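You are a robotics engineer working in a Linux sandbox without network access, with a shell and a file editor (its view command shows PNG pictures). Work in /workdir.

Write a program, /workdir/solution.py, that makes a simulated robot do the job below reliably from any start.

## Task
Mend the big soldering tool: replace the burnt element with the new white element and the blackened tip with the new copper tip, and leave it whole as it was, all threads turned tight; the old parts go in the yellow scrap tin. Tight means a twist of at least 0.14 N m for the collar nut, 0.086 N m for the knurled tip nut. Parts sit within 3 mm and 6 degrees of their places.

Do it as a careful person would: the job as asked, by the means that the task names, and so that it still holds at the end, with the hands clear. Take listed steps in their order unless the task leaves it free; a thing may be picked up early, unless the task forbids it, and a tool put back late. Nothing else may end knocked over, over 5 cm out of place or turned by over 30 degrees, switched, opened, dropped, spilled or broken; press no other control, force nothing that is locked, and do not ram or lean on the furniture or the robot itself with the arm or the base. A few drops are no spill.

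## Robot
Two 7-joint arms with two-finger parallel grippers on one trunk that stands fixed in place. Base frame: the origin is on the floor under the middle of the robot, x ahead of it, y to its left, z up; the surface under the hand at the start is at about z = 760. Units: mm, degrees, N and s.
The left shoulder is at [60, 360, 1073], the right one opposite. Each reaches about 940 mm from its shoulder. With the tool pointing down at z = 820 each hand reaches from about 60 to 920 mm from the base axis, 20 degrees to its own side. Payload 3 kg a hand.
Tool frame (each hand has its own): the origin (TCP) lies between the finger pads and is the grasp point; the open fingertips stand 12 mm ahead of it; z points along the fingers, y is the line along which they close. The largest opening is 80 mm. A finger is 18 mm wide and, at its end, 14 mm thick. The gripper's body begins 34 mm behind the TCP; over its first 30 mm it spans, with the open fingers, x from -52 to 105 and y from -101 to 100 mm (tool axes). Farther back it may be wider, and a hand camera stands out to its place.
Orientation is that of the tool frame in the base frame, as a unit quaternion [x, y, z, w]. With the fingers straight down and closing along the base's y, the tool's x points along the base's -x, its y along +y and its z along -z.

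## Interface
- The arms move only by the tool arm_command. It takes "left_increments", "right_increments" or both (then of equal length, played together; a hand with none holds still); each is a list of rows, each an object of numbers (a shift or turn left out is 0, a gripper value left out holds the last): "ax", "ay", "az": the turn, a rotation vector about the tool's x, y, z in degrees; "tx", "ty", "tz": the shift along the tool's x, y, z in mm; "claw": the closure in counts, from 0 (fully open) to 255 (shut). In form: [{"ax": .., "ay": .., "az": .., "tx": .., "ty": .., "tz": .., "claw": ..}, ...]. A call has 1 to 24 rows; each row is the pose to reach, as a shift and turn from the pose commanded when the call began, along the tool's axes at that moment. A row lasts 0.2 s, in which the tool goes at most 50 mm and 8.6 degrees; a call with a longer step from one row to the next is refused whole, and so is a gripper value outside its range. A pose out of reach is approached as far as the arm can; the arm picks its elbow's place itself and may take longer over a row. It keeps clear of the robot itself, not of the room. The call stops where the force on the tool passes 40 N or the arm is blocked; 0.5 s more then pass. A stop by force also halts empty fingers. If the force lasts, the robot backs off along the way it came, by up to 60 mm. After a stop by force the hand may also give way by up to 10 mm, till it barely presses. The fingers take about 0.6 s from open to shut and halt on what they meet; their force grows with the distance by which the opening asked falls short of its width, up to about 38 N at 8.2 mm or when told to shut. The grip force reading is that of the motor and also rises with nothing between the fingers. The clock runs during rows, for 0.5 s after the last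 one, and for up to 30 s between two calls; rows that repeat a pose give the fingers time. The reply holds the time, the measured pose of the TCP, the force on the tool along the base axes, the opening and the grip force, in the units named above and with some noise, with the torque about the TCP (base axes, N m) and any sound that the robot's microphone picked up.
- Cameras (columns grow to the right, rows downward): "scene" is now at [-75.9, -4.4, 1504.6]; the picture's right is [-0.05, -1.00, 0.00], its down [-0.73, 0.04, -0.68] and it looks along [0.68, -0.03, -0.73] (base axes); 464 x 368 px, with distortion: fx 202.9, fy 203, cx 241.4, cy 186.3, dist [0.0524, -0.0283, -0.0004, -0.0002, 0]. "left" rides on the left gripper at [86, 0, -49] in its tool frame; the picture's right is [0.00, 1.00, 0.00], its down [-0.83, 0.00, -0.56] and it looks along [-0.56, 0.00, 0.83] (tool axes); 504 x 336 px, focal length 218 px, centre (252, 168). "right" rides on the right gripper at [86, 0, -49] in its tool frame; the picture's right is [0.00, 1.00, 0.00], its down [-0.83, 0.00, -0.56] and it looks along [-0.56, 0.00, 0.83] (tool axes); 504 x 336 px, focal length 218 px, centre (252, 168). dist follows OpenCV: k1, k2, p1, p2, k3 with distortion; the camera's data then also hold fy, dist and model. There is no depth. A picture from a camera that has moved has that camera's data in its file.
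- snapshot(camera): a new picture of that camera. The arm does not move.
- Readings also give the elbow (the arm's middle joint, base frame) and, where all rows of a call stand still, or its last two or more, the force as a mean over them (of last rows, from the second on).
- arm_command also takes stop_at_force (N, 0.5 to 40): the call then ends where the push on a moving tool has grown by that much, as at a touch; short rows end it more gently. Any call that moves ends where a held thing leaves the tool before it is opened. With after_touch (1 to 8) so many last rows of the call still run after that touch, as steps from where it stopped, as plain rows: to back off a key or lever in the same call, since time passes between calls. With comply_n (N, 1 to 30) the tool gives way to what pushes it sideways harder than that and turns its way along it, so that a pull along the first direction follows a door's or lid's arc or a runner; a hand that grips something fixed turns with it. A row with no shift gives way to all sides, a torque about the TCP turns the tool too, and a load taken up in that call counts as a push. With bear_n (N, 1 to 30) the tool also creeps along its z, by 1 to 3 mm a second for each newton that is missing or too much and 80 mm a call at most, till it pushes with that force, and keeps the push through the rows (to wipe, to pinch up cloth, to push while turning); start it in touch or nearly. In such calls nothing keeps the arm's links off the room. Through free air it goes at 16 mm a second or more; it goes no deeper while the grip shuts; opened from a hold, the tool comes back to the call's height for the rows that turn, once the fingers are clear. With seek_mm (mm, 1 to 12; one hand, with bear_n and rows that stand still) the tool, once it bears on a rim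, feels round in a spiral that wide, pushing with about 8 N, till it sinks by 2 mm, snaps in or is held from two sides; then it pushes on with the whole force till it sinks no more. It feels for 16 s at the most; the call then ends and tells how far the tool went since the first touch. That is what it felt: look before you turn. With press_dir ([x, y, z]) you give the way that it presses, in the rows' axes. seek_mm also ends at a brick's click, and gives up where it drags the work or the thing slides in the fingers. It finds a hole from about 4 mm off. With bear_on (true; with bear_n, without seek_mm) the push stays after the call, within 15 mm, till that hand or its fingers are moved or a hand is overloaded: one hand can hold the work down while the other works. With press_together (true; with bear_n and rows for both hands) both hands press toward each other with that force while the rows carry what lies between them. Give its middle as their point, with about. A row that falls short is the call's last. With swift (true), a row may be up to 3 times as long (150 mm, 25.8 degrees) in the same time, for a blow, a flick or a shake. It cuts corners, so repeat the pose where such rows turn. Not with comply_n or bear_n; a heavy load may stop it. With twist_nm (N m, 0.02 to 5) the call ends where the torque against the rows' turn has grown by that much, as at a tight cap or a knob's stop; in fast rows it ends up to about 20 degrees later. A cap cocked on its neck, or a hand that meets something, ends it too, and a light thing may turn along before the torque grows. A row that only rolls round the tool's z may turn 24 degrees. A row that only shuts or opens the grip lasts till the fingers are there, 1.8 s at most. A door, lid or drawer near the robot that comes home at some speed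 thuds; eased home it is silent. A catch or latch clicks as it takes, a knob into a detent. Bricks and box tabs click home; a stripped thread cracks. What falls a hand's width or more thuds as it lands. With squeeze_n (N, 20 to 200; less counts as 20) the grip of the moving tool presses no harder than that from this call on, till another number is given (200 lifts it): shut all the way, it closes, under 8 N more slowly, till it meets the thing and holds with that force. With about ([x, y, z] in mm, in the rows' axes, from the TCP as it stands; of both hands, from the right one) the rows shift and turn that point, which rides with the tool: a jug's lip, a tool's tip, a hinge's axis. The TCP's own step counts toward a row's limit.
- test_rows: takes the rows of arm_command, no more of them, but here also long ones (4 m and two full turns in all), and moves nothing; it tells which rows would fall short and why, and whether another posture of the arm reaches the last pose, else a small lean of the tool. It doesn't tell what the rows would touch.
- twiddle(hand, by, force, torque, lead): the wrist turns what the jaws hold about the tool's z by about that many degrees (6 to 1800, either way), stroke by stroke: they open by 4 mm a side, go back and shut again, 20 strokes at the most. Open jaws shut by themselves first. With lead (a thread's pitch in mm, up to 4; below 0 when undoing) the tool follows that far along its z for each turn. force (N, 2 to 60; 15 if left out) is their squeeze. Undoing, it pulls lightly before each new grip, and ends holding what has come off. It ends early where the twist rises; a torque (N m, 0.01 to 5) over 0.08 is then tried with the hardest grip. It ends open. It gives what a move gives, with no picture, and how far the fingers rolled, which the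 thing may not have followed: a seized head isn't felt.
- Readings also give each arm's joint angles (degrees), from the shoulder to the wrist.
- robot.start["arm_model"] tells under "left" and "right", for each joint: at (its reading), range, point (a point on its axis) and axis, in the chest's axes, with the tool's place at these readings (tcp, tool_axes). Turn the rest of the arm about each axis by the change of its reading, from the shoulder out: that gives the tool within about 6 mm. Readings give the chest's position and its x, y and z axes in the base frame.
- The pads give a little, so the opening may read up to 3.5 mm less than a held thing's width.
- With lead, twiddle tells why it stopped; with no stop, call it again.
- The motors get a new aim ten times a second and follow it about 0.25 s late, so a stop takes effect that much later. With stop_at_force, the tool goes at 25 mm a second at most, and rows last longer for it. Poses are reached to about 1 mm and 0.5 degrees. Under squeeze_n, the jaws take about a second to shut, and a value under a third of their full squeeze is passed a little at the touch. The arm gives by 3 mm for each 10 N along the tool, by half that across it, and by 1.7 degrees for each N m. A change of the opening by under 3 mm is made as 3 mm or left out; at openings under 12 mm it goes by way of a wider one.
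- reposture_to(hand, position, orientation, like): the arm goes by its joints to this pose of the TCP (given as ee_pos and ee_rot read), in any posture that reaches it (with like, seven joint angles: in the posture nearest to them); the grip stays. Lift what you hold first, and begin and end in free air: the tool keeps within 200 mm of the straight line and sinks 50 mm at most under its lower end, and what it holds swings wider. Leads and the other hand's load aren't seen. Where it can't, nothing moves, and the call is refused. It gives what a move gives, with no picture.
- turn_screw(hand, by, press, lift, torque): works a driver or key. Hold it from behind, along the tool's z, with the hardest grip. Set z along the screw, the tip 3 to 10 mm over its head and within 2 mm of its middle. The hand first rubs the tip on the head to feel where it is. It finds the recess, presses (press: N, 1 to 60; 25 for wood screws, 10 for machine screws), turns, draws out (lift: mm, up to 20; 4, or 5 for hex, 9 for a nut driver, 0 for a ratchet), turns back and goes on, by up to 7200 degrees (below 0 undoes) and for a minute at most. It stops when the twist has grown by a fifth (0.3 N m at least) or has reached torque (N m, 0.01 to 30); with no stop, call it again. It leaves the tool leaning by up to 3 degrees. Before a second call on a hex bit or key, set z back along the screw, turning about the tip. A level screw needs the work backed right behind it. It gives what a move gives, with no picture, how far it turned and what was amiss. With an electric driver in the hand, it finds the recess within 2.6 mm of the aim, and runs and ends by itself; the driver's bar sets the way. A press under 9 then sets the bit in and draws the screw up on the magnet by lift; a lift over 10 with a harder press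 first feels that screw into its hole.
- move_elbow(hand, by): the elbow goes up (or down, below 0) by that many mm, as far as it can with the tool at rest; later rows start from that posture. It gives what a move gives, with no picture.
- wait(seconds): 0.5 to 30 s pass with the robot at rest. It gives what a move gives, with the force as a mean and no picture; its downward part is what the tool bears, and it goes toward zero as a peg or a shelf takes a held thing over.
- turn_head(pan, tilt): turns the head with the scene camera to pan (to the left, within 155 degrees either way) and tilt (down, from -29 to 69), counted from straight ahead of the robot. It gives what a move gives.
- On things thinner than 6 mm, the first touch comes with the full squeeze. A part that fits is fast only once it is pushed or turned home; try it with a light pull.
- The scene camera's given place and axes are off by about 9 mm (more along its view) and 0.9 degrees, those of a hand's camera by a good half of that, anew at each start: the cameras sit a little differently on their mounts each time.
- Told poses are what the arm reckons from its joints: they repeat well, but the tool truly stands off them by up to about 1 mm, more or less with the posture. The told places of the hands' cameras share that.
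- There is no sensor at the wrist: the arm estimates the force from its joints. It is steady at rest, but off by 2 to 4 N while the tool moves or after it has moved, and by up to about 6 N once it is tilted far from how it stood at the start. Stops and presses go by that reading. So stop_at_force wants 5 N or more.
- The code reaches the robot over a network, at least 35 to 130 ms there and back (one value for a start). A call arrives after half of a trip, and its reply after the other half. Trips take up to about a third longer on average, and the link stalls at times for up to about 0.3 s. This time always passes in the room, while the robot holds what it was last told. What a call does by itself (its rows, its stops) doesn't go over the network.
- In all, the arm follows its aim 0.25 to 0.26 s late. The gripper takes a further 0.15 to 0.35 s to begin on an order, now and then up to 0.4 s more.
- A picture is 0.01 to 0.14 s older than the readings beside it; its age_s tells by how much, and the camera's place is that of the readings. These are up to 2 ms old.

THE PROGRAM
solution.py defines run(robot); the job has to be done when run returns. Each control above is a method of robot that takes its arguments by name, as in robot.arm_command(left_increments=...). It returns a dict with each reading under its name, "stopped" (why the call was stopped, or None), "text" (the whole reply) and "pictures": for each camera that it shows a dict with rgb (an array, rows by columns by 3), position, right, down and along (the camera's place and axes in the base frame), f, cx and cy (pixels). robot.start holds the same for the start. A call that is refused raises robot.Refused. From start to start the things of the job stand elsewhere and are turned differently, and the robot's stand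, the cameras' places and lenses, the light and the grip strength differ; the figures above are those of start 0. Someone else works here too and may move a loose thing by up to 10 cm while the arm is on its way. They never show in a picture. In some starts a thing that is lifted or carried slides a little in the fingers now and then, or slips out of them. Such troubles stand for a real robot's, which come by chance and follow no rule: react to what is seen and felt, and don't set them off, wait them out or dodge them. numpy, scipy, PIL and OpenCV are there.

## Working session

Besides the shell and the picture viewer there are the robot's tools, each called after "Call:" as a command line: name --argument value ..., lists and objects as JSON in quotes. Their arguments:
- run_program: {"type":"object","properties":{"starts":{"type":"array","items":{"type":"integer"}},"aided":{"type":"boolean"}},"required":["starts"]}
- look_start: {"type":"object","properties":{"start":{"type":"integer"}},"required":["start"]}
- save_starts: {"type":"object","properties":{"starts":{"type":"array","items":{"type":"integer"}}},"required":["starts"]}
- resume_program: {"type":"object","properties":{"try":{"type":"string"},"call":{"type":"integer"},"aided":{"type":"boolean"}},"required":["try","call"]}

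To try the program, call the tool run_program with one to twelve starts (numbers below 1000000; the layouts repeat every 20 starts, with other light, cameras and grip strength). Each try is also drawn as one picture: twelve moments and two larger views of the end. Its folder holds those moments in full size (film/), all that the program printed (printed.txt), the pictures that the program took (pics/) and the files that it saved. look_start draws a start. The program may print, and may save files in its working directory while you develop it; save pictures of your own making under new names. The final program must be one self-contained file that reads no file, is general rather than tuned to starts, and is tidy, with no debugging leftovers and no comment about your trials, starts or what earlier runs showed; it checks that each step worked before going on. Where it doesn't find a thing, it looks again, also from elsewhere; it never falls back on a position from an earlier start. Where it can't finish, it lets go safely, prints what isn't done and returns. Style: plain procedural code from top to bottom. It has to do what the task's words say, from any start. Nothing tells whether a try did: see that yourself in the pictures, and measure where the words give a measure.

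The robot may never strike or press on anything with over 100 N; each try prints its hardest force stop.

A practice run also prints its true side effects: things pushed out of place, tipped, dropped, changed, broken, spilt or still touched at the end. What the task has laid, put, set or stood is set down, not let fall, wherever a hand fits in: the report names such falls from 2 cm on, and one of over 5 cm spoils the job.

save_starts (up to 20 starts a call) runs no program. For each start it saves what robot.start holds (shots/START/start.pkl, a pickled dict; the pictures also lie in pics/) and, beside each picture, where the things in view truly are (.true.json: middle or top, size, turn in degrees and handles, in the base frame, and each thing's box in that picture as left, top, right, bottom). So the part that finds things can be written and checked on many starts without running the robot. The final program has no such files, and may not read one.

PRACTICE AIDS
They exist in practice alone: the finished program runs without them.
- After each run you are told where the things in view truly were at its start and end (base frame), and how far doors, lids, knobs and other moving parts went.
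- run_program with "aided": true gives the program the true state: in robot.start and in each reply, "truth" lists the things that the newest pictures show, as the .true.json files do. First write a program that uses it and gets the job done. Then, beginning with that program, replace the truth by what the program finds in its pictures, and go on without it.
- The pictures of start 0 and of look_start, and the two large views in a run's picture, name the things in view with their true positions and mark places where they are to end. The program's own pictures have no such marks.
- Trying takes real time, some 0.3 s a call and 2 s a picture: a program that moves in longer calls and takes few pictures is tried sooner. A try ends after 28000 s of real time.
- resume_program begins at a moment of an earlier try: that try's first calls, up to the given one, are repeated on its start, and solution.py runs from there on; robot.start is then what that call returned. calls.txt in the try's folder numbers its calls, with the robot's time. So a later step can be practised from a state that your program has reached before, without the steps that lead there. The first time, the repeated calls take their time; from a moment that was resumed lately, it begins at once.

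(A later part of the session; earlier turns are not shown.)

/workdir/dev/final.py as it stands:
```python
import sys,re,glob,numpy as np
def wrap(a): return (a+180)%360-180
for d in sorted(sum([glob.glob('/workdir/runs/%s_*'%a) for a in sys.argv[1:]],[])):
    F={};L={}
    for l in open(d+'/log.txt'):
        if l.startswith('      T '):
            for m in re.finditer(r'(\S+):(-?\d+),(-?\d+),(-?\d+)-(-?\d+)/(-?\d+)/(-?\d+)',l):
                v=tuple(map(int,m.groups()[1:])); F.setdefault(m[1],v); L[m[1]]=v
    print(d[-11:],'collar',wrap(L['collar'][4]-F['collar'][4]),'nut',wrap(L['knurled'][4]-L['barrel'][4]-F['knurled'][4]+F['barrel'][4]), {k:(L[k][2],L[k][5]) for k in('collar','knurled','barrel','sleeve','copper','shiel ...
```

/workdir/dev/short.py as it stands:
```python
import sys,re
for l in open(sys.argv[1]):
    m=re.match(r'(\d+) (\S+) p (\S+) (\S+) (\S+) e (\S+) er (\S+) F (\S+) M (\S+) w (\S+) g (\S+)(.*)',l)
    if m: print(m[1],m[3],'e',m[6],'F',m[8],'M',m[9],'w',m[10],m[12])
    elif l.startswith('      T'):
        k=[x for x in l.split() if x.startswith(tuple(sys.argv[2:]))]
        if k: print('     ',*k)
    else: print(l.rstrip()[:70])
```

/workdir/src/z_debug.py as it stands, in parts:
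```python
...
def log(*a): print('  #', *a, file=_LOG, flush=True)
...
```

Call:
run_program --starts '[2,3,5]' --aided true

```text
start 2: the program ran to its end; ended at 129 s after 65 calls; force stops 0; side effects: none; picture: runs/032_start2/film.png
truly, at the start (base frame, mm): steel barrel middle [450.0, -50.0, 907.0], turned -90.0 degrees; vented heat shield middle [450.0, -50.0, 894.0], turned -90.0 degrees; copper tip middle [480.0, 90.0, 790.0], turned 90.0 degrees; white element middle [480.0, 50.0, 793.0], turned 90.0 degrees; collar nut middle [450.0, -50.0, 867.0], turned -90.0 degrees; knurled tip nut middle [450.0, -50.0, 936.0], turned -90.0 degrees; scrap top [409.0, 143.0, 764.0], turned -96.0 degrees; dispenser cold tap lever middle [651.0, 225.0, 1021.0], turned to -0.0 degrees (shut 0.0, open 25.0); dispenser hot tap lever middle [651.0, 335.0, 1021.0], turned to -0.0 degrees (shut 0.0, open 25.0); white water dispenser middle [768.0, 280.0, 1056.0], turned 90.0 degrees; soldering tool leaflet middle [654.0, -77.0, 888.0], turned -90.0 degrees; yellow scrap tin middle [409.0, 143.0, 771.0], turned -96.0 degrees
truly, at the end (base frame, mm): steel barrel middle [450.0, -50.0, 907.0], turned -90.0 degrees; vented heat shield middle [450.0, -50.0, 894.0], turned -90.0 degrees; copper tip middle [480.0, 90.0, 790.0], turned 90.0 degrees; tip sleeve middle [450.0, -50.0, 949.0], turned -90.0 degrees; white element middle [480.0, 50.0, 793.0], turned 90.0 degrees; collar nut middle [450.0, -50.0, 867.0], turned -89.0 degrees; knurled tip nut middle [450.0, -50.0, 936.0], turned -90.0 degrees; blackened tip middle [450.0, -50.0, 951.0], turned -90.0 degrees; scrap top [409.0, 143.0, 764.0], turned -96.0 degrees; dispenser hot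 tap lever middle [651.0, 335.0, 1021.0], turned to -0.0 degrees (shut 0.0, open 25.0); soldering tool leaflet middle [654.0, -77.0, 888.0], turned -90.0 degrees; yellow scrap tin middle [409.0, 143.0, 771.0], turned -96.0 degrees; dispenser cold tap lever middle [651.0, 225.0, 1021.0], turned to -0.0 degrees (shut 0.0, open 25.0); white water dispenser middle [768.0, 280.0, 1056.0], turned 90.0 degrees
truly, parts that move: dispenser cold tap lever turns from 0 (shut) to 25 (open) degrees: -0 at the start, -0 to -0 on the way, -0 at the end; dispenser hot tap lever turns from 0 (shut) to 25 (open) degrees: -0 at the start, -0 to -0 on the way, -0 at the end
sector -86.51980175165698 3.480198248343015
[ 32. -11.  14. 128.   3.  63. -94.] [  65. -332. 1398.]
[ 31.  -7.  28. 127. -38.  72. -64.] [  68. -310. 1396.]
[ 38.  14.  33. 125. -69.  98. -37.] [ 145. -237. 1363.]
[ 41.  31.  29. 122. -74.  98. -24.] [ 203. -182. 1307.]
. [ 37.  31.  25. 126. -80.  92. -24.] [ 220. -198. 1307.]
None . [ 38.  48.  21.  92. -48. 116. -19.] [ 265. -159. 1229.]
undo ....|....|....|....|....| [  35.   16.   18.  149. -127.   68.  -17.] [ 177. -248. 1357.]
tighten ..90..|..90..|..90..|..90..|..90..|..83..|..35..|..19..| [  37.   16.   16.  149. -128.   68.  -16.] [ 177. -245. 1356.]
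.

start 3: the program ran to its end; ended at 124 s after 65 calls; force stops 0; side effects: none; picture: runs/032_start3/film.png
truly, at the start (base frame, mm): steel barrel middle [636.0, -141.0, 907.0], turned -135.0 degrees; vented heat shield middle [636.0, -141.0, 894.0], turned -135.0 degrees; copper tip middle [757.0, -64.0, 790.0], turned 45.0 degrees; tip sleeve middle [636.0, -141.0, 949.0], turned -135.0 degrees; white element middle [728.0, -92.0, 793.0], turned 45.0 degrees; collar nut middle [636.0, -141.0, 867.0], turned -135.0 degrees; knurled tip nut middle [636.0, -141.0, 936.0], turned -135.0 degrees; blackened tip middle [636.0, -141.0, 951.0], turned -135.0 degrees; scrap top [701.0, 20.0, 764.0], turned -135.0 degrees; yellow scrap tin middle [701.0, 20.0, 771.0], turned -135.0 degrees; soldering tool leaflet middle [761.0, -305.0, 888.0], turned -135.0 degrees; dispenser cold tap lever middle [973.0, -89.0, 1021.0], turned to -0.0 degrees (shut 0.0, open 25.0)
truly, at the end (base frame, mm): steel barrel middle [636.0, -141.0, 907.0], turned -135.0 degrees; vented heat shield middle [636.0, -141.0, 894.0], turned -135.0 degrees; copper tip middle [757.0, -64.0, 790.0], turned 45.0 degrees; tip sleeve middle [636.0, -141.0, 949.0], turned -135.0 degrees; white element middle [728.0, -92.0, 793.0], turned 45.0 degrees; collar nut middle [636.0, -141.0, 867.0], turned -134.0 degrees; knurled tip nut middle [636.0, -141.0, 936.0], turned -135.0 degrees; blackened tip middle [636.0, -141.0, 951.0], turned -135.0 degrees; scrap top [701.0, 20.0, 764.0], turned -135.0 degrees; soldering tool leaflet middle [761.0, -305.0, 888.0], turned -135.0 degrees; yellow scrap tin middle [701.0, 20.0, 771.0], turned -135.0 degrees; dispenser cold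 tap lever middle [973.0, -89.0, 1021.0], turned to -0.0 degrees (shut 0.0, open 25.0)
truly, parts that move: dispenser cold tap lever turns from 0 (shut) to 25 (open) degrees: -0 at the start, -0 to -0 on the way, -0 at the end
sector -104.18277924689008 -14.182779246890078
[ 18.  10.  10. 103.  -2.  67. -92.] [ 182. -305. 1371.]
[ 30.  13.  10. 103. -43.  76. -66.] [ 183. -274. 1363.]
[ 41.  27.   6. 104. -71.  93. -46.] [ 218. -212. 1318.]
[ 41.  40.   5. 101. -72.  90. -37.] [ 256. -179. 1261.]
. [ 37.  41.   2. 103. -76.  83. -36.] [ 273. -197. 1259.]
None . [ 36.  70.  -0.  49. -46. 122. -41.] [ 323. -168. 1104.]
undo ....|....|....|....|....| [  41.   27.  -10.  127. -125.   55.  -19.] [ 233. -230. 1317.]
tighten ..90..|..90..|..90..|..90..|..90..|..4..|..27..|..15..| [  46.   28.  -15.  127. -125.   53.  -17.] [ 228. -220. 1315.]
.

start 5: the program ran to its end; ended at 134 s after 65 calls; force stops 0; side effects: none; picture: runs/032_start5/film.png
truly, at the start (base frame, mm): steel barrel middle [530.0, -35.0, 907.0], turned -135.0 degrees; vented heat shield middle [530.0, -35.0, 894.0], turned -135.0 degrees; copper tip middle [651.0, 42.0, 790.0], turned 45.0 degrees; tip sleeve middle [530.0, -35.0, 949.0], turned -135.0 degrees; white element middle [622.0, 14.0, 793.0], turned 45.0 degrees; collar nut middle [530.0, -35.0, 867.0], turned -135.0 degrees; knurled tip nut middle [530.0, -35.0, 936.0], turned -135.0 degrees; blackened tip middle [530.0, -35.0, 951.0], turned -135.0 degrees; scrap top [523.0, 73.0, 764.0], turned -174.0 degrees; soldering tool leaflet middle [655.0, -199.0, 888.0], turned -135.0 degrees; dispenser cold tap lever middle [867.0, 17.0, 1021.0], turned to -0.0 degrees (shut 0.0, open 25.0); black plant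 pot middle [940.0, -378.0, 1015.0], turned 80.0 degrees; black plant pot middle [940.0, -378.0, 1006.0], turned 50.0 degrees; black plant pot middle [940.0, -378.0, 996.0], turned 110.0 degrees; black plant pot middle [940.0, -378.0, 986.0], turned 80.0 degrees; black plant pot middle [940.0, -378.0, 976.0], turned 50.0 degrees
truly, at the end (base frame, mm): steel barrel middle [530.0, -35.0, 907.0], turned -135.0 degrees; vented heat shield middle [530.0, -35.0, 894.0], turned -135.0 degrees; copper tip middle [651.0, 42.0, 790.0], turned 45.0 degrees; tip sleeve middle [530.0, -35.0, 949.0], turned -135.0 degrees; white element middle [622.0, 14.0, 793.0], turned 45.0 degrees; collar nut middle [530.0, -35.0, 867.0], turned -131.0 degrees; knurled tip nut middle [530.0, -35.0, 936.0], turned -135.0 degrees; blackened tip middle [530.0, -35.0, 951.0], turned -135.0 degrees; scrap top [523.0, 73.0, 764.0], turned -174.0 degrees; yellow scrap tin middle [523.0, 73.0, 771.0], turned -174.0 degrees; soldering tool leaflet middle [655.0, -199.0, 888.0], turned -135.0 degrees; dispenser cold tap lever middle [867.0, 17.0, 1021.0], turned to -0.0 degrees (shut 0.0, open 25.0)
truly, parts that move: dispenser cold tap lever turns from 0 (shut) to 25 (open) degrees: -0 at the start, -0 to -0 on the way, -0 at the end
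sector -90.33655414649931 -0.33655414649931004
[ 22.   2.  20. 114.  -1.  64. -92.] [ 131. -301. 1386.]
[ 30.   6.  25. 113. -43.  75. -64.] [ 135. -277. 1380.]
[ 41.  22.  23. 113. -73.  98. -42.] [ 182. -211. 1337.]
[ 43.  37.  20. 110. -76.  96. -31.] [ 224. -166. 1279.]
. [ 39.  37.  17. 112. -81.  90. -31.] [ 242. -183. 1278.]
None . [ 42.  59.  13.  70. -51. 120. -29.] [ 280. -139. 1169.]
undo ....|....|....|....|....| [  36.   22.   10.  136. -128.   63.  -20.] [ 209. -235. 1335.]
tighten ..90..|..90..|..90..|..90..|..90..|..0..|..33..|..31..| [  43.   22.    3.  136. -128.   62.  -18.] [ 201. -224. 1334.]
.
```

```bash
cd /workdir; python3 dev/final.py 025; python3 dev/short.py runs/032_start5/log.txt collar | sed -n '5,16p;44,80p'; ls runs/032_start5/pics; cat dev/mont.py
```

```text
025_start40 collar -106 nut 163 {'collar': (760, 0), 'knurled': (760, 0), 'barrel': (760, 0), 'sleeve': (760, 0), 'copper': (761, 0), 'shield': (762, 0), 'spacer': (998, 1), 'white': (760, 0)} The hand could not be cleared:
025_start43 collar 20 nut 147 {'collar': (851, 0), 'knurled': (928, 0), 'barrel': (876, 0), 'sleeve': (940, 0), 'copper': (922, 0), 'shield': (878, 0), 'spacer': (860, 0), 'white': (850, 1)} The soldering tool is mended a
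025_start44 collar 26 nut 137 {'collar': (851, 0), 'knurled': (928, 0), 'barrel': (876, 0), 'sleeve': (940, 0), 'copper': (922, 0), 'shield': (878, 0), 'spacer': (861, 0), 'white': (850, 0)} The soldering tool is mended a
025_start45 collar -116 nut 174 {'collar': (760, 0), 'knurled': (760, 0), 'barrel': (760, 0), 'sleeve': (760, 0), 'copper': (761, 0), 'shield': (762, 0), 'spacer': (760, 0), 'white': (760, 0)} Stopped because a move was sto
025_start46 collar 17 nut 163 {'collar': (851, 0), 'knurled': (928, 0), 'barrel': (876, 0), 'sleeve': (940, 0), 'copper': (922, 0), 'shield': (878, 0), 'spacer': (860, 0), 'white': (850, 0)} The soldering tool is mended a
025_start47 collar -112 nut 155 {'collar': (760, 0), 'knurled': (760, 0), 'barrel': (760, 0), 'sleeve': (760, 0), 'copper': (761, 0), 'shield': (762, 0), 'spacer': (760, 0), 'white': (760, 0)} The hand could not be cleared:
025_start48 collar 6 nut 148 {'collar': (851, 0), 'knurled': (928, 0), 'barrel': (876, 0), 'sleeve': (940, 0), 'copper': (922, 0), 'shield': (878, 0), 'spacer': (860, 0), 'white': (850, 0)} The soldering tool is mended a
025_start52 collar 75 nut 147 {'collar': (851, 0), 'knurled': (928, 0), 'barrel': (876, 0), 'sleeve': (940, 0), 'copper': (922, 0), 'shield': (878, 0), 'spacer': (860, 0), 'white': (850, 0)} The soldering tool is mended a
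4 480.7,14.8,892 e 0.3,-0.4,-0.1 F -2.1,-0.6,-1.2 M -0.3,-0.41,0.11 w 58.0 
5 snap right look<run
6 514.2,-19.3,879.3 e -0.1,-0.2,0.1 F -2,-0.6,-1.4 M -0.33,-0.53,0.13 w 58.0 
7 528.2,-32.8,874.2 e 0.3,0.1,0.2 F -2.3,-0.7,-1.7 M -0.29,-0.39,0.37 w 58.0  stop_at_force=12
8 snap right run
9 529.8,-31.5,873.5 e -0.2,0.5,-0.5 F -2.5,-1.9,-0.7 M -0.39,-0.37,0.16 w 58.0 
10 530.4,-31.7,873.9 e 0.4,0.3,-0.1 F 1.1,-0.4,-0.9 M -0.37,-0.34,0.28 w 38.0 
11 526.3,-35.3,874.5 e -0.7,-0.3,0 F -1.5,-2.5,-1.9 M -0.13,-0.38,0.15 w 38.0 
      collar:530,-35,852-883/-45/0
12 527,-34.4,874.4 e -0,0.6,-0.1 F -0.6,-0.1,-3.1 M -0.15,-0.42,0.03 w 54.0 
13 529.7,-31.6,875 e -0.3,0.4,0.5 F -2.8,-1.2,0.3 M -0.22,-0.46,0.21 w 54.0 
14 530.7,-31.7,875 e 0.7,0.3,0.5 F -0.2,-0.6,-0.7 M -0.39,-0.45,0.25 w 38.0 
      collar:530,-35,853-884/135/0
36 529.2,-32.4,875.6 e -0.8,-0.4,0.1 F -1.2,-0.8,-0.1 M -0.41,-0.32,-0.01 w 54.1 
      collar:530,-35,853-884/136/0
37 527.2,-35.4,876.1 e 0.2,-0.4,0.6 F 0.7,0.2,-2.8 M 0.01,-0.37,0.16 w 54.1 
38 527.1,-35.5,876 e 0.1,-0.5,0.5 F 1.9,-0.8,-3.1 M 0.01,-0.38,0.25 w 38.2 
39 530.5,-32.5,875.5 e 0.5,-0.5,0.5 F 1.3,-4.8,-0.1 M -0.47,-0.44,0.32 w 38.2  twist_nm=0.6
      collar:530,-35,852-884/46/0
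40 530.2,-32.3,875.4 e 0.2,-0.3,0.4 F -1.6,-0.7,0.9 M -0.31,-0.19,0.06 w 54.1 
      collar:530,-35,852-884/45/0
41 527.7,-35.3,875.4 e 0.7,-0.3,0.4 F 0.7,-0.7,-2.5 M -0.02,-0.34,0.19 w 54.1 
42 527.6,-35.5,875.3 e 0.6,-0.5,0.3 F 0.1,-0.5,-3.4 M -0.11,-0.45,0.14 w 38.0 
43 530.8,-33,874.9 e 0.8,-1,0.4 F 1.8,-4.7,-0.2 M -0.29,-0.55,0.25 w 38.0  twist_nm=0.6
      collar:530,-35,852-883/-45/0
44 530.6,-32.9,874.9 e 0.6,-0.9,0.4 F -1.7,-1.6,-0.4 M -0.18,-0.29,0.08 w 54.0 
      collar:530,-35,852-883/-47/0
45 527.2,-35.5,875.3 e 0.2,-0.5,0.8 F 1.3,-0.4,-2.6 M -0.02,-0.44,0.26 w 54.0 
46 527.6,-35.5,875.3 e 0.6,-0.5,0.8 F 0.7,-0.6,-2.9 M 0,-0.5,0.23 w 38.0 
      collar:530,-35,852-883/-46/0
47 530.5,-32.7,874.8 e 0.5,-0.7,0.8 F 1,-5.2,4.6 M -0.43,-0.37,0.35 w 38.2  twist_nm=0.6
      collar:530,-35,851-883/-135/0
48 530.4,-32.6,874.7 e 0.4,-0.6,0.7 F -2.1,-1.8,-0.9 M -0.38,-0.29,0.15 w 54.0 
49 526.9,-35.5,874.2 e -0.1,-0.5,0.2 F 0.8,-1.2,-3.8 M 0.06,-0.57,0.14 w 54.0 
50 527.3,-35.5,874.4 e 0.3,-0.5,0.4 F 1.2,-0.8,-3 M 0.01,-0.46,0.06 w 38.0 
51 527,-35.4,874.5 e 0,0,0 F -0.5,-4.7,-2.3 M -0.13,-0.28,0.3 w 38.8  twist_nm=0.6
     | stopped in row 2 (right hand): the torque grew by the amount as
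      collar:530,-35,851-883/-129/0
52 527.1,-35.4,874.5 e 0.1,0,0 F 0.7,-0.1,-2.9 M -0.19,-0.24,0.25 w 53.8 
53 526.8,-35.2,874.1 e -0.2,-0.2,0.1 F 0.8,-0.5,-3.7 M -0.07,-0.42,0.41 w 53.8 
54 527,-35.5,874.1 e -0,-0.5,0.1 F 0.7,-0.8,-3.7 M -0.05,-0.45,0.43 w 38.6 
55 530.3,-35.6,873.8 e 0,0,0 F 0.7,-3,-2.5 M -0.36,-0.42,0.11 w 38.8  twist_nm=0.6
     | stopped in row 7 (right hand): the torque grew by the amount as
      collar:530,-35,851-883/-130/0
56 529.2,-34.5,874 e -1.1,1.1,0.2 F -1.5,-0.9,-2.4 M -0.21,-0.36,0.17 w 53.8 
57 525.6,-33.6,874.3 e -1.4,1.4,0.3 F 0.4,-1.1,-3.1 M -0.09,-0.36,0.2 w 53.8 
58 526.1,-35.5,874.1 e -0.9,-0.5,0.1 F -1.4,-5.9,-2.6 M -0.11,-0.47,0.3 w 38.5 
59 524.7,-32.1,874 e 0,0,0 F 0.4,1.7,-2.8 M -0.49,-0.52,0.15 w 38.4  twist_nm=0.6
     | stopped in row 7 (right hand): the torque grew by the amount as
000_left.json
000_left.png
000_right.json
000_right.png
000_scene.json
000_scene.png
008_right.json
008_right.png
011_right.json
011_right.png
039_right.json
039_right.png
082_right.json
082_right.png
import sys,cv2,numpy as np,os
# usage: mont.py out scale cols [crop=x0,y0,x1,y1] files...
out,scale,cols=sys.argv[1],float(sys.argv[2]),int(sys.argv[3])
fs=sys.argv[4:];crop=None
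if fs[0].startswith('crop='): crop=list(map(int,fs[0][5:].split(',')));fs=fs[1:]
ims=[]
for f in fs:
    im=cv2.imread(f)
    if "rot" in os.environ: im=im[::-1,::-1]
    if crop: im=im[crop[1]:crop[3],crop[0]:crop[2]]
    im=cv2.resize(im,None,fx=scale,fy=scale,interpolation=cv2.INTER_CUBIC)
    cv2.putText(im,os.path.basename(f)[:-4],(3,14),0,0.5,(0,0,255),1)
    ims.append(im)
h=max(i.shape[0] for i in ims);w=max(i.shape[1] for i in ims)
ims=[cv2.copyMakeBorder(i,0,h-i.shape[0],0,w-i.shape[1],0) for i in ims]
while len(ims)%cols: ims.append(ims[0]*0)
cv2.imwrite(out,np.vstack([np.hstack(ims[i:i+cols]) for i in range(0,len(ims),cols)]))
```

```bash
cd /workdir; for s in 2 3; do python3 dev/short.py runs/032_start$s/log.txt collar | sed -n '66,100p' | cut -c1-110; echo; done; grep -n "twist" dev/aided3.py | head -20
```

```text
50 446.9,-50.1,875.3 e -0.1,0.1,1.3 F 0.8,-0.2,2.8 M -0.19,0.14,-0.04 w 39.0 
51 448.9,-43.7,875.3 e 0,0,0 F 2.1,-1,2 M -0.14,0.11,-0.07 w 39.0  twist_nm=0.6
     | stopped in row 13 (right hand): the torque grew by the amount a
      collar:450,-50,851-883/-85/0
52 448.9,-42.8,875.3 e 0,0.9,0 F 0.2,0.8,2.5 M 0.02,0.06,-0.12 w 54.0 
53 446.6,-49.6,874.1 e -0.4,0.6,0.1 F 1.6,-0.5,2.1 M -0.09,0.31,0.05 w 54.0 
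54 446.9,-50.1,874.3 e -0.1,0.1,0.3 F 1.1,-3.2,2.8 M -0.03,0.25,-0.01 w 39.0 
55 447.7,-48.7,874.2 e 0,0,0 F 0,1.1,1.8 M -0.19,0.25,-0.15 w 39.0  twist_nm=0.6
     | stopped in row 6 (right hand): the torque grew by the amount as
      collar:450,-50,851-883/-89/0
56 447.7,-48.6,874.2 e 0,0.1,0 F -1,1,1.7 M -0.19,0.07,-0.12 w 54.1 
57 446.1,-49.8,873.7 e -0.9,0.4,-0.3 F 0.4,1.1,0.7 M -0.16,0.09,-0.14 w 54.1 
58 446.2,-50.3,873.7 e -0.8,-0.1,-0.3 F 0.4,1.1,1 M -0.31,0.22,-0.21 w 39.0 
59 448.1,-49.4,873.6 e 0,0,0 F 0.8,1.5,2.4 M -0.07,0.14,-0.17 w 38.4  twist_nm=0.6
     | stopped in row 5 (right hand): the torque grew by the amount as
60 448.2,-49.5,873.6 e 0.1,-0.1,0 F 0.2,1.3,2.3 M -0.1,0.19,-0.2 w 54.3 
61 447.2,-50.8,873.9 e 0.2,-0.6,-0.1 F 1.5,0.8,2.5 M -0.19,0.34,-0.09 w 54.3 
62 snap right run
63 380.2,-54.6,892.7 e 0.7,-0.3,0.6 F 1.2,1.2,2.3 M -0.1,0.19,-0.01 w 54.3 
64 380.2,-55.1,1020.9 e 0.7,-0.8,0.9 F 1.4,1,1.4 M -0.15,0.15,0.02 w 54.3 

51 635.2,-140.7,874.2 e 0,0,0 F 0.8,-1.6,1.7 M 0.3,0.09,0.26 w 38.5  twist_nm=0.6
     | stopped in row 3 (right hand): the torque grew by the amount as
      collar:636,-141,851-883/-129/0
52 633.5,-140.3,873.8 e -1.7,0.4,-0.4 F -1.2,-1.6,1.5 M 0.08,0.22,0.16 w 54.4 
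53 631.7,-140.2,874.4 e -1.4,0.1,0.4 F -0.8,0.6,2.3 M 0.02,0.37,0.02 w 54.4 
54 631.8,-140.2,874.4 e -1.3,0.1,0.4 F -0.8,0.7,2.2 M 0.03,0.36,0.02 w 38.9 
55 632,-137.5,874.2 e 0,0,0 F -1.5,-1.5,1.9 M 0.16,0.22,0.12 w 39.1  twist_nm=0.6
     | stopped in row 5 (right hand): the torque grew by the amount as
      collar:636,-141,851-883/-134/0
56 631.9,-137.5,874.2 e -0.1,0,0 F -2.6,-0.3,1.5 M 0.13,0.23,0.23 w 54.1 
      collar:636,-141,851-883/-133/0
57 632.9,-139.6,873.9 e -0.2,0.7,-0.1 F -1.6,-0.4,1.4 M -0.17,0.3,0.03 w 54.1 
58 633.5,-140.4,873.9 e 0.4,-0.1,-0.1 F -2.7,-3.1,2.1 M -0.13,0.4,0.08 w 38.9 
      collar:636,-141,851-883/-134/0
59 635.2,-140.3,873.8 e 0,0,0 F -1,0.8,1.5 M -0.08,0.33,-0.06 w 38.2  twist_nm=0.6
     | stopped in row 3 (right hand): the torque grew by the amount as
60 635.1,-140.2,873.8 e -0.1,0.1,0 F -1,0.4,2.2 M -0.05,0.4,0.07 w 54.1 
61 633.2,-140.5,873.7 e 0.1,-0.2,-0.3 F -2.4,-0.3,1.5 M 0.09,0.42,0.07 w 54.1 
62 snap right run
63 567.4,-124.6,892.5 e -0.1,-0.9,0.4 F -1.4,0.2,0.3 M 0.15,0.12,0.19 w 54.1 
64 567.3,-124.1,1020.2 e -0.2,-0.4,0.2 F -1,0,0.5 M -0.03,0.17,0.04 w 54.1 
```

```bash
cd /workdir; grep -n "def run" -A60 runs/022_start1/solution.py | tail -75; cat runs/022_start1/printed.txt | cut -c1-200 | head -60
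```

```text
269:def run(robot):
270-    begin(robot); t0=_time.time()
271-    try: job()
272-    except GiveUp as e: log('FAIL',e); print('FAIL',e)
273-    log('real',_time.time()-t0)
274-def job():
275-    r=S['reply']; d=Rotation.from_quat(r['left_ee_rot']).as_matrix().T@(np.array([400,400,1200])-r['left_ee_pos'])
276-    note(S['robot'].arm_command(left_increments=[dict(zip(('tx','ty','tz'),map(float,d*k/12))) for k in range(1,13)])); _D['n']+=1
277-    c=where('collar nut'); S['T']=T=level(c['centre'],0); S['u']=u=c['yaw']+90
278-    phi=bearing(T-[60,-360,0]); views=[]
279-    def view(p,yaw,tilt=0,tag='cal',**k):
280-        ps=line(p,yaw,tilt); follow(ps+[ps[-1]]*2,**k)
281-        r=S['robot'].snapshot(camera='right'); dbg_snap('right',tag)
282-        views.append(dict(r['pictures']['right'],pos=S['pos'].copy(),rot=S['rot'].copy(),tag=tag,width=S['width'],yaw=yaw,tilt=tilt))
283-    C=T+[8,-10,0]
284-    move(level(C,1120),phi-90)
285-    for y in range(-90,181,30): view(level(C,1040),phi+y)
286-    move(level(C,1060),u)
287-    view(level(C,1100),u); view(level(C+heading(u+90)*70,1060),u); view(level(C-heading(u+90)*70,1060),u)
288-    view(level(C,1050),u,20); view(level(C,1050),u,0); view(level(C,1050),u,-20)
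289-    move(at(0,0,1040),u+35,0)
290-    for y in (35,125,-20): view(at(0,0,1000),u+y,tag='stack')
291-    move(at(0,0,1040),u+35,0); move(at(30,120,1040))
292-    view(at(30,120,950),u+35,tag='rack'); view(at(30,100,860),u+35,tag='rack',opening=26); view(at(30,140,850),u+35,tag='rack'); view(at(30,140,860),u+5,tag='rack')
293-    move(at(30,120,1040))
294-    _pickle.dump(dict(views=views,T=T,u=u,truth=things()),open('views.pkl','wb'))
295-    if not (abs(T[0]-495)<2 and S['reply']['right_joint angles'] and abs(where('yellow scrap tin')['yaw']+7)<3) and not abs(T[1]+50)<2: return
296-    y0=phi-20; z=948.5
297-    move(at(0,0,1040),y0+180,opening=32); move(at(0,0,965),step=10); adopt_measured(); move(at(0,0,z),y0+180,0,step=6,stop_at_force=8)
298-    for n in (10,15,20,25,30):
299-        jaws(0); log('   PRESS',n)
300-        for k in range(3): roll(-15,bear_n=n)
301-        jaws(32); move(level(S['aim'],z+1)); settle(at(0,0,z),y0+180)
302-    roll(-180); settle(at(0,0,z),y0)
303-    for i in range(16):
304-        jaws(0)
305-        roll(180,bear_n=(10,15,20,25,30)[i] if i<5 else 10)
306-        jaws(32); z=min(z+.4,952.5)
307-        move(level(S['aim'],z+1)); roll(-180); settle(at(0,0,z),y0)
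308-        if i>=9:
309-            jaws(0); why=move(S['aim']+UP*6,step=1,stop_at_force=8)
310-            if not why: break
311-            jaws(32); settle(at(0,0,z),y0)
312-    n='knurled tip nut'; lift(n,1015); put(n,at(-60,-130,0),780.6,34,1015)
313-    n='tip sleeve'; pick(n,T,956,26,1015); put(n,at(-25,-110,0),776,26,1015)
314-    n='blackened tip'; pick(n,T,958,24,1020); scrap(n,36)
315-    lo=phi+58; hi=min(lo+90,u+180+25)
316-    def side(yaw,z): return level(T-3*heading(yaw),z),yaw,45
317-    p=side(hi,878)[0]; ax=attitude(hi,45)[:,2]; q=p-ax*70
318-    move(at(0,0,1030),hi,0); move(level(q,1010),hi,45,opening=58); move(q); snap('right','side'); move(p-ax*20); adopt_measured(); move(p,hi,45,step=5,stop_at_force=10)
319-    log('   COLLARTEST'); jaws(0)
320-    for k in range(1,25):
321-        follow([side(hi-3*k+d,878) for d in (2,1,0,0,0)])
322-        if 'crack' in S['reply']['text']: break
323-    jaws(54)
```

```bash
cd /workdir; for s in 1 2; do grep -A75 COLLARTEST runs/022_start$s/log.txt | cut -c1-150 | sed 's/job<run//' | head -44; done
```

```text
   COLLARTEST
253 jaws< p 497.8,-71.9,878.3 y160 t45 e -0,0.1,0.3 er 0.1,0,-0.2 F -0.9,1.8,2.7 M -0.29,-0.43,-0.01 w 38.9 g 41.0
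254  p 498.5,-72.1,878.4 y157 t45 e 0.7,0.1,0.4 er 0.1,-0.1,0.7 F 0.7,2.9,2.4 M -0.3,-0.4,0.46 w 38.9 g 39.9
255  p 498.8,-72.8,878.6 y154 t45 e 1.1,-0.5,0.6 er 0.1,0.2,0.5 F 1.7,4.2,2.8 M -0.33,-0.47,0.32 w 38.5 g 39.4
256  p 498.2,-72.6,878.3 y151 t45 e 0.6,-0.1,0.3 er 0,0.1,0.8 F 2.4,4,1.5 M -0.11,-0.15,0.68 w 38.2 g 37.8
257  p 497.4,-72.5,878.3 y148 t45 e -0.1,0.1,0.3 er -0,0.1,1.5 F 1.1,4.9,2.1 M -0.34,-0.26,1.06 w 38.2 g 37.1
258  p 497,-72.3,878.3 y145 t45 e -0.5,0.4,0.3 er 0.1,0.2,2.3 F -1.4,4.6,2.3 M -0.19,-0.29,1.29 w 38.2 g 37.7
259  p 496.2,-71.8,878.5 y142 t45 e -1.2,1,0.5 er 0.3,0.1,1.7 F -0.9,7.3,3 M -0.27,-0.31,1.09 w 38.5 g 38.9
      T steel_barrel:495,-70,876-938/75/0
260  p 497.2,-72.4,878.4 y139 t45 e -0.1,0.6,0.4 er 0.1,0.2,1.6 F -1.5,6.5,2.4 M -0.28,-0.28,0.84 w 38.9 g 41.2
      T steel_barrel:496,-70,876-938/75/0
261  p 496.8,-72.3,878.4 y136 t45 e -0.4,0.8,0.4 er 0.1,0.2,1.5 F -1.3,4.4,1.9 M -0.16,-0.41,0.75 w 39.2 g 41.0
262  p 496.9,-72.6,878.4 y133 t45 e -0.1,0.6,0.4 er 0.2,0,1.6 F -0.5,5,1.1 M -0.14,-0.3,0.71 w 39.2 g 41.2
263  p 497.4,-73.7,878.3 y130 t45 e 0.5,-0.4,0.3 er 0.1,0,1.1 F 0,1.8,0.9 M -0.2,-0.29,0.64 w 38.9 g 41.4
264  p 498.1,-74.7,878.2 y127 t45 e 1.3,-1.3,0.2 er -0.1,-0,0.5 F 2.1,1.8,1.3 M -0.12,-0.2,0.41 w 38.9 g 39.8
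265  p 498.5,-75.8,878.2 y124 t45 e 1.8,-2.3,0.2 er -0.2,-0.1,0.3 F 4.8,-0.3,3.2 M -0.21,-0.3,0.25 w 38.5 g 38.7
266  p 498.2,-76,878.2 y121 t45 e 1.7,-2.4,0.2 er -0.1,-0.1,0.4 F 3.9,-1.5,3.5 M -0.6,-0.23,0.56 w 38.2 g 37.2
267  p 497.8,-75.5,878.1 y118 t45 e 1.4,-1.9,0.1 er -0.1,-0.1,1.6 F 3.2,-0.3,2.9 M -0.08,-0.11,0.83 w 38.2 g 37.7
268  p 497,-74.9,878.2 y115 t45 e 0.7,-1.2,0.2 er -0,-0.1,1.8 F 3.9,0.6,1.8 M -0.04,-0.42,1.02 w 38.2 g 38.8
269  p 496.6,-73.8,878.1 y112 t45 e 0.5,-0,0.1 er 0.1,0,1.7 F 2.5,1.4,2.7 M -0.06,-0.34,1.07 w 38.5 g 39.7
270  p 496,-73.5,878.2 y109 t45 e 0,0.3,0.2 er -0,-0.1,1.7 F 2.9,3.2,0.9 M -0.08,-0.21,0.91 w 38.9 g 41.4
271  p 495.8,-73.3,878.2 y106 t45 e -0,0.6,0.2 er 0,-0,1.7 F 4,5.1,1.6 M 0,-0.1,0.96 w 39.2 g 41.1
272  p 495.7,-73.7,878.2 y103 t45 e 0,0.2,0.2 er 0.1,0,1.4 F 2.7,2.5,1.5 M 0.12,-0.32,0.73 w 39.2 g 41.1
273  p 496,-74.8,878.1 y100 t45 e 0.5,-0.8,0.1 er 0,-0.1,1 F 1.1,0,2 M -0.11,-0.06,0.62 w 38.9 g 41.2
274  p 495.6,-75.9,878.2 y97 t45 e 0.2,-1.9,0.2 er 0.1,-0,0.5 F 3.6,-1.8,2.7 M -0.18,-0.12,0.51 w 38.9 g 40.2
275  p 495.4,-77,877.9 y94 t45 e 0.2,-3,-0.1 er -0,0.2,0.2 F 1,-4,2.2 M -0.19,-0.07,0.32 w 38.2 g 38.7
276  p 495.1,-77.3,877.9 y91 t45 e 0,-3.3,-0.1 er -0,0.3,1 F 1.1,-5.5,2.7 M -0.29,-0.08,0.58 w 38.2 g 37.7
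277  p 494.9,-76.5,877.8 y88 t45 e 0,-2.5,-0.2 er -0.1,0.1,1.4 F 0.7,-3.5,2 M -0.07,-0.14,0.67 w 38.2 g 37.5
278 jaws< p 494.8,-76.7,877.9 y88 t45 e -0.1,-2.7,-0.1 er -0.1,0.1,1.4 F -1.8,-0.1,1 M -0.08,-0.1,-0.08 w 54.0 g 0.1
real 451.7629427909851
   COLLARTEST
257 jaws< p 453.2,-49.7,877.6 y186 t45 e 0.2,-0,-0.4 er -0,0,0.1 F 0.1,0,1.2 M -0.13,-0.08,0.12 w 39.0 g 24.2
      T steel_barrel:451,-50,876-938/153/0
258  p 453,-49.9,877.6 y183 t45 e 0,-0.1,-0.4 er 0,-0,1.4 F -0.2,0.9,1.3 M -0.12,-0.1,0.77 w 39.2 g 23.8
      T steel_barrel:450,-50,876-938/153/0
259  p 452.7,-50,877.6 y180 t45 e -0.3,-0,-0.4 er -0,0.2,1.5 F -1.1,1.6,0 M 0.02,-0.03,0.69 w 39.3 g 24.4
      T steel_barrel:450,-50,876-938/153/1 vented_heat_shield:450,-51,878-910/147/1
260  p 453.2,-50.2,877.8 y177 t45 e 0.2,-0.1,-0.2 er -0.1,0,1.2 F 0.7,0.7,-1 M -0.1,0.1,0.62 w 39.3 g 23.4
      T steel_barrel:451,-50,876-938/153/0 vented_heat_shield:450,-50,878-910/147/0
261  p 453.7,-50.3,877.7 y174 t45 e 0.7,-0,-0.3 er 0,0.1,1 F 1.5,0.2,-0.7 M 0.01,0.12,0.67 w 39.2 g 23.8
262  p 454.8,-50.8,877.8 y171 t45 e 1.8,-0.4,-0.2 er -0,-0.2,0.4 F 4.1,0.9,0 M 0.03,-0.05,0.22 w 39.0 g 23.7
263  p 454.4,-51,877.8 y168 t45 e 1.5,-0.4,-0.2 er -0,-0,0.6 F 3.2,0.7,0.4 M -0.18,-0.04,0.29 w 38.7 g 22.5
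264  p 453.4,-50.8,877.8 y165 t45 e 0.5,-0,-0.2 er 0,-0.1,0.5 F 3.5,0.6,0.2 M 0.13,0.1,0.27 w 38.3 g 22.0
265  p 452.8,-50.7,877.8 y162 t45 e -0.1,0.2,-0.2 er 0.1,-0,1.4 F 1.8,0.7,0.1 M -0.11,-0.09,0.6 w 38.3 g 22.0
      T steel_barrel:450,-50,876-938/153/0
266  p 452,-50.7,877.8 y159 t45 e -0.8,0.4,-0.2 er 0.1,0.2,1.8 F 0.1,0.3,1.1 M 0.06,0.07,0.88 w 38.6 g 22.9
      T steel_barrel:450,-50,876-938/153/1 vented_heat_shield:449,-50,878-910/147/1
267  p 452.5,-51,877.7 y156 t45 e -0.3,0.2,-0.3 er 0,-0.1,1.3 F 0.9,1.8,-0.4 M 0.03,0.03,0.59 w 39.0 g 23.8
268  p 452.4,-51.2,877.7 y153 t45 e -0.3,0.1,-0.3 er -0,-0.1,1.4 F -1.6,-0.2,0.4 M 0.08,0.17,0.7 w 39.2 g 24.3
269  p 452.7,-51.4,877.7 y150 t45 e 0.1,0.1,-0.3 er -0.1,-0.1,1.2 F 2.5,0.1,0 M -0.03,-0.08,0.72 w 39.3 g 24.0
      T steel_barrel:450,-50,876-938/153/0 vented_heat_shield:450,-50,878-910/147/0
270  p 452.4,-51.4,877.7 y147 t45 e -0.1,0.2,-0.3 er 0,0,1.4 F 2.3,0.2,0 M 0.17,0.12,0.59 w 39.3 g 23.6
271  p 453.1,-52.1,877.7 y144 t45 e 0.7,-0.4,-0.3 er 0,-0.1,1.4 F 2.3,-0.7,-0.5 M 0.11,0,0.57 w 39.2 g 24.2
      T steel_barrel:451,-50,876-938/153/0
272  p 453.8,-52.9,877.6 y141 t45 e 1.5,-1,-0.4 er -0.1,-0.3,0.9 F 5.3,-0.3,-0.2 M 0.1,0.15,0.55 w 39.0 g 23.5
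273  p 454,-53.8,877.7 y138 t45 e 1.8,-1.8,-0.3 er -0.3,-0.2,0.5 F 4.5,-2.1,-0.6 M -0.11,0,0.46 w 38.7 g 23.2
274  p 454,-54.1,877.7 y135 t45 e 1.9,-2,-0.3 er -0.1,-0.2,0.5 F 4,-2.4,-1.1 M 0.09,0.26,0.38 w 38.3 g 22.7
275  p 453.3,-53.8,877.7 y132 t45 e 1.3,-1.6,-0.3 er -0.1,-0.2,1.2 F 3,-2.9,-0.7 M 0.19,0.11,0.65 w 38.3 g 21.9
276  p 452.6,-53,877.6 y129 t45 e 0.7,-0.7,-0.4 er 0,-0.4,0.9 F 5.3,1.5,-0.1 M 0.15,0.01,0.61 w 38.7 g 23.0
277  p 451.9,-52.8,877.6 y126 t45 e 0.1,-0.4,-0.4 er 0.1,-0.3,1.5 F 3.9,2.3,-0.5 M 0.15,0.12,0.82 w 39.0 g 23.6
278  p 451.3,-52,877.6 y123 t45 e -0.4,0.5,-0.4 er 0,-0.4,1.6 F 2.6,1.5,-0.4 M 0.16,0.12,0.86 w 39.2 g 24.3
      T steel_barrel:450,-50,876-938/153/1 vented_heat_shield:450,-50,878-910/147/1
279  p 451.7,-52.9,877.7 y120 t45 e 0.2,-0.3,-0.3 er -0.1,-0.2,1.4 F 4.2,2,-0.4 M 0.06,0.03,0.66 w 39.3 g 23.8
      T steel_barrel:451,-50,876-938/153/0 vented_heat_shield:450,-50,878-910/147/0
280  p 451.5,-52.9,877.7 y117 t45 e 0.1,-0.2,-0.3 er 0,-0.2,1.2 F 4.2,2.6,-0.5 M 0.17,0.03,0.63 w 39.3 g 24.7
281  p 451.7,-53.5,877.6 y114 t45 e 0.5,-0.8,-0.4 er 0,-0.2,1.4 F 3.3,-1.3,-0.2 M 0.15,0.04,0.83 w 39.2 g 23.6
282 jaws< p 451.5,-53.5,877.6 y114 t45 e 0.3,-0.8,-0.4 er 0,-0.2,0.4 F 1.8,-1.5,-0.4 M 0.2,0.11,0.11 w 54.2 g 0.1
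real 450.49053025245667
```

```bash
cd /workdir; cat > dev/collar.py <<'E'
import sys,re,glob
for d in sorted(sum([glob.glob('/workdir/runs/%s*'%a) for a in sys.argv[1:]],[])):
    print(d[-11:]); c=''; o=[]
    for l in open(d+'/log.txt'):
        if 'STEP' in l:
            if o: print('   ',step,':',*o)
            step=l.strip()[7:]; o=[]
        if 'torque grew' in l: o.append('STOP')
        if 'heard' in l: o.append(l.split(':')[1].strip())
        for m in re.finditer(r'collar:\S+?,\S+?,(\d+)-\d+/(-?\d+)',l): o.append('%s/%s'%(m[1][1:],m[2]))
    if o: print('   ',step,':',*o)
E
python3 dev/collar.py 025_start43 025_start44 025_start46 025_start48 025_start52 | cut -c1-420
```

```text
025_start43
    find the tool and the parts : 51/-135
    take off the tip nut : pop
    undo the collar nut : 52/-54 52/-56 52/25 52/26 52/24 53/105 53/104 53/-176 54/-95 54/-97 54/-16 54/-17 54/64 55/64 54/64 55/145 55/144 55/-135 55/-136 56/-55 56/-56 56/25 56/23 57/104 57/102 57/-177 57/-178 58/-97 58/-96 58/-98 58/-17 58/-19 58/61 62/61 58/55 58/55
    lift off barrel, shield and collar : 58/54 91/54 36/54 37/54 37/54 82/54 68/54 68/54 69/54 69/54 60/54 60/54 60/54
    fit the white element : snap
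    put back barrel, shield and collar : 75/54 38/54 37/54 36/54 25/54 25/54 24/54 99/54 74/54 58/66 65/66 64/66 64/66 pop 63/66 63/65 snap 58/65
    tighten the collar nut : 58/-16 57/-97 57/-179 57/100 56/19 56/-62 56/-63 55/-144 55/134 54/53 54/-29 53/-111 53/-110 53/168 53/169 52/87 53/87 52/6 52/5 52/-76 STOP 51/-114 STOP 51/-115
    put back the tip nut : pop
025_start44
    find the tool and the parts : 51/-135
    take off the tip nut : pop
    undo the collar nut : 52/-64 52/13 52/12 53/89 53/88 53/87 53/164 53/165 53/164 53/-120 53/-121 54/-45 54/-46 54/30 54/29 55/106 55/105 55/-178 55/-179 56/-102 56/-104 56/-27 56/-27 56/-28 56/49 56/48 57/124 57/-159 57/-161 58/-84 58/-85 58/-8 58/-9 58/68 63/68 58/67 58/67
    lift off barrel, shield and collar : 58/66 91/66 36/66 37/66 36/66 36/66 82/66 69/66 60/66
    fit the white element : snap
    put back the spacer : pop
    put back barrel, shield and collar : 60/65 75/65 37/65 36/65 37/65 36/65 36/65 24/65 99/65 74/65 58/70
    tighten the collar nut : 58/-7 58/-84 57/-161 57/122 56/45 56/-33 56/-34 55/-111 55/172 55/95 55/96 54/18 54/20 54/-57 54/-56 53/-133 53/150 52/72 52/-5 52/-5 52/-5 52/-82 snap STOP 51/-109 pop STOP
025_start46
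    find the tool and the parts : 51/-135
    take off the tip nut : pop
    undo the collar nut : 52/-68 52/-1 52/66 53/66 53/133 53/-159 53/-158 54/-92 54/-24 54/-25 54/43 55/110 55/111 55/178 55/-115 56/-115 56/-47 56/21 56/22 57/89 57/156 57/-137 57/-138 58/-70 58/-3 58/-4 58/64 62/64 58/64 58/63
    lift off barrel, shield and collar : 91/63 37/63 36/63 81/63 68/64 69/63 69/63 60/63
    fit the white element : snap
    put back the spacer : pop snap pop
    put back barrel, shield and collar : 75/63 38/63 37/63 37/63 24/63 24/63 25/63 25/63 00/63 76/63 58/63
    tighten the collar nut : 58/62 58/-6 58/-74 58/-73 57/-141 57/151 57/149 56/81 57/81 56/81 56/14 56/-53 56/-54 55/-121 55/-122 55/-123 55/169 55/169 55/169 55/102 54/35 54/34 54/-33 54/-34 53/-101 53/-169 53/124 53/125 52/58 52/57 52/-10 52/-11 52/-11 52/-78 51/-118 STOP 51/-116 51/-118
025_start48
    find the tool and the parts : 51/-90
    take off the tip nut : pop
    undo the collar nut : 52/0 52/90 53/-180 53/-90 54/1 54/91 55/-179 55/-89 56/1 56/91 57/-179 57/-178 57/-179 57/-89 57/-88 58/2 58/92 62/92 57/94 58/95
    lift off barrel, shield and collar : 91/94 37/94 38/94 37/94 81/95 69/94 69/95 69/95 69/94 60/94 60/95
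    fit the white element : snap
    put back barrel, shield and collar : 75/94 37/94 37/94 23/95 24/94 24/95 24/94 99/95 74/95 58/94
    tighten the collar nut : 58/5 57/-84 57/-174 57/-173 56/97 56/8 55/-81 55/-171 54/100 54/10 53/-80 53/-79 53/-169 52/101 52/11 51/-78 pop STOP 51/-84 51/-86 STOP 51/-84 STOP
025_start52
    find the tool and the parts : 51/-90
    take off the tip nut : pop
    undo the collar nut : 52/-1 52/-2 52/87 52/86 53/175 53/176 53/175 53/-96 53/-95 53/-96 54/-7 54/83 54/82 55/172 55/171 55/-99 55/-98 55/-99 56/-9 56/81 57/172 57/171 57/-99 57/-98 57/-99 58/-9 58/-8 58/-9 58/81 58/171 62/171 58/171
    lift off barrel, shield and collar : 91/171 37/171 37/164 81/164 69/164 68/164 69/164 60/164 60/164
    fit the white element : snap
    put back barrel, shield and collar : 60/164 74/164 37/163 36/162 36/162 23/162 24/162 99/163 74/163 58/166
    tighten the collar nut : 58/76 57/-14 57/-13 57/-103 56/167 56/78 55/-12 55/-102 55/-101 54/169 54/79 54/80 53/-10 53/-11 53/-10 53/-100 53/-99 52/171 52/81 51/-9 pop STOP 51/-13 51/-15
```

```bash
cd /workdir
grep -h "heard" runs/0*/log.txt | sort | uniq -c; grep -B12 -A14 "left the tool" runs/025_start45/log.txt | cut -c1-200 | head -70
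```

```text
     57      | heard: pop
     32      | heard: snap
372 settle<take<transfer p 622.4,14.5,838.4 y65 t0 e -0.4,-0.4,-0.1 er 0.3,0.2,-0.2 F -0.9,-0.1,-1.1 M 0.06,-0.18,-0.06 w 24.5 g 0.1
373 settle<take<transfer p 623.4,14.8,838.6 y65 t0 e 0.6,-0.1,0.1 er -0.2,0.1,0.3 F -2.3,-0.5,-0.5 M -0.06,-0.35,-0.05 w 24.5 g 0.1
374 settle<take<transfer p 622.4,15,838.3 y65 t0 e -0.4,0.1,-0.2 er -0.2,-0.3,-0.1 F -2.7,-0.7,-1.4 M 0.05,-0.43,0.12 w 24.5 g 0.1
375 take<transfer<run p 622,15,816.5 y65 t0 e -0.8,0.1,-0 er -0.2,-0.3,-0.1 F 0.7,-0.4,-1.1 M 0.11,0.11,0.03 w 24.5 g 0.1 stop_at_force=8
376 jaws<take<transfer p 622.1,14.8,816.6 y65 t0 e -0.7,-0.1,0.1 er -0.2,-0.3,-0.1 F 0.7,-0.4,-1.2 M 0.12,0.1,0.04 w 8.4 g 21.8
  # HELD new element grip [-0.5 -0.  55.1] true-est [1.2 0.1 1.5] tilt 0
377 take<transfer<run p 622.2,15.5,822.3 y65 t0 e -0.6,0.6,-0.2 er -0.2,-0.3,-0.1 F -0.9,0.1,-1 M -0.14,-0.15,-0.02 w 8.4 g 22.4 stop_at_force=38
      T white:622,15,766-832/45/0
378 take<transfer<run p 622.1,15.3,856.4 y65 t0 e -0.7,0.4,-0.1 er -0.2,-0.3,-0.1 F -1.7,-0.7,-1.4 M 0.02,-0.15,-0.09 w 1.4 g 0.1 stop_at_force=38
      T white:622,14,770-837/22/0
  # DROPPED new element [622.1  15.3 856.4] true [ -0.1  -1.3 -86.4] yaw 22 tilt 0
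379 rise<transfer<run p 621.8,15.7,861.8 y65 t-0 e 0,0,0 er 0,0,0 F -1.3,-1.2,-0.8 M 0.11,-0.13,-0.01 w 0.0 g 15.7
     | stopped in row 1 (right hand): the held thing left the tool; the commanded pose is now the measured one
      T white:623,13,760-827/27/3
  # GIVEUP a move was stopped: stopped in row 1 (right hand): the held thing left the tool; the commanded pose is now the measured one
380 jaws<release<let_go p 621.9,15.1,861.2 y65 t-0 e 0.1,-0.6,-0.6 er 0,0,-0.1 F -0.5,-1.6,-0.5 M 0.12,-0.11,0.03 w 16.1 g 0.0
      T white:622,14,760-826/27/0
381 rise<let_go<run p 622.1,15.3,1020.1 y65 t-0 e 0.3,-0.4,-0 er -0,0.2,-0.1 F -0.4,-0.9,-1.9 M 0.05,-0.12,0.05 w 16.1 g 0.0
382 rise<let_go<run p 621.9,15.5,1019.9 y65 t0 e 0.1,-0.2,-0.2 er -0.1,0.2,-0.1 F -0.9,-1.1,-1.2 M 0.05,-0.21,0.06 w 16.1 g 0.1
```

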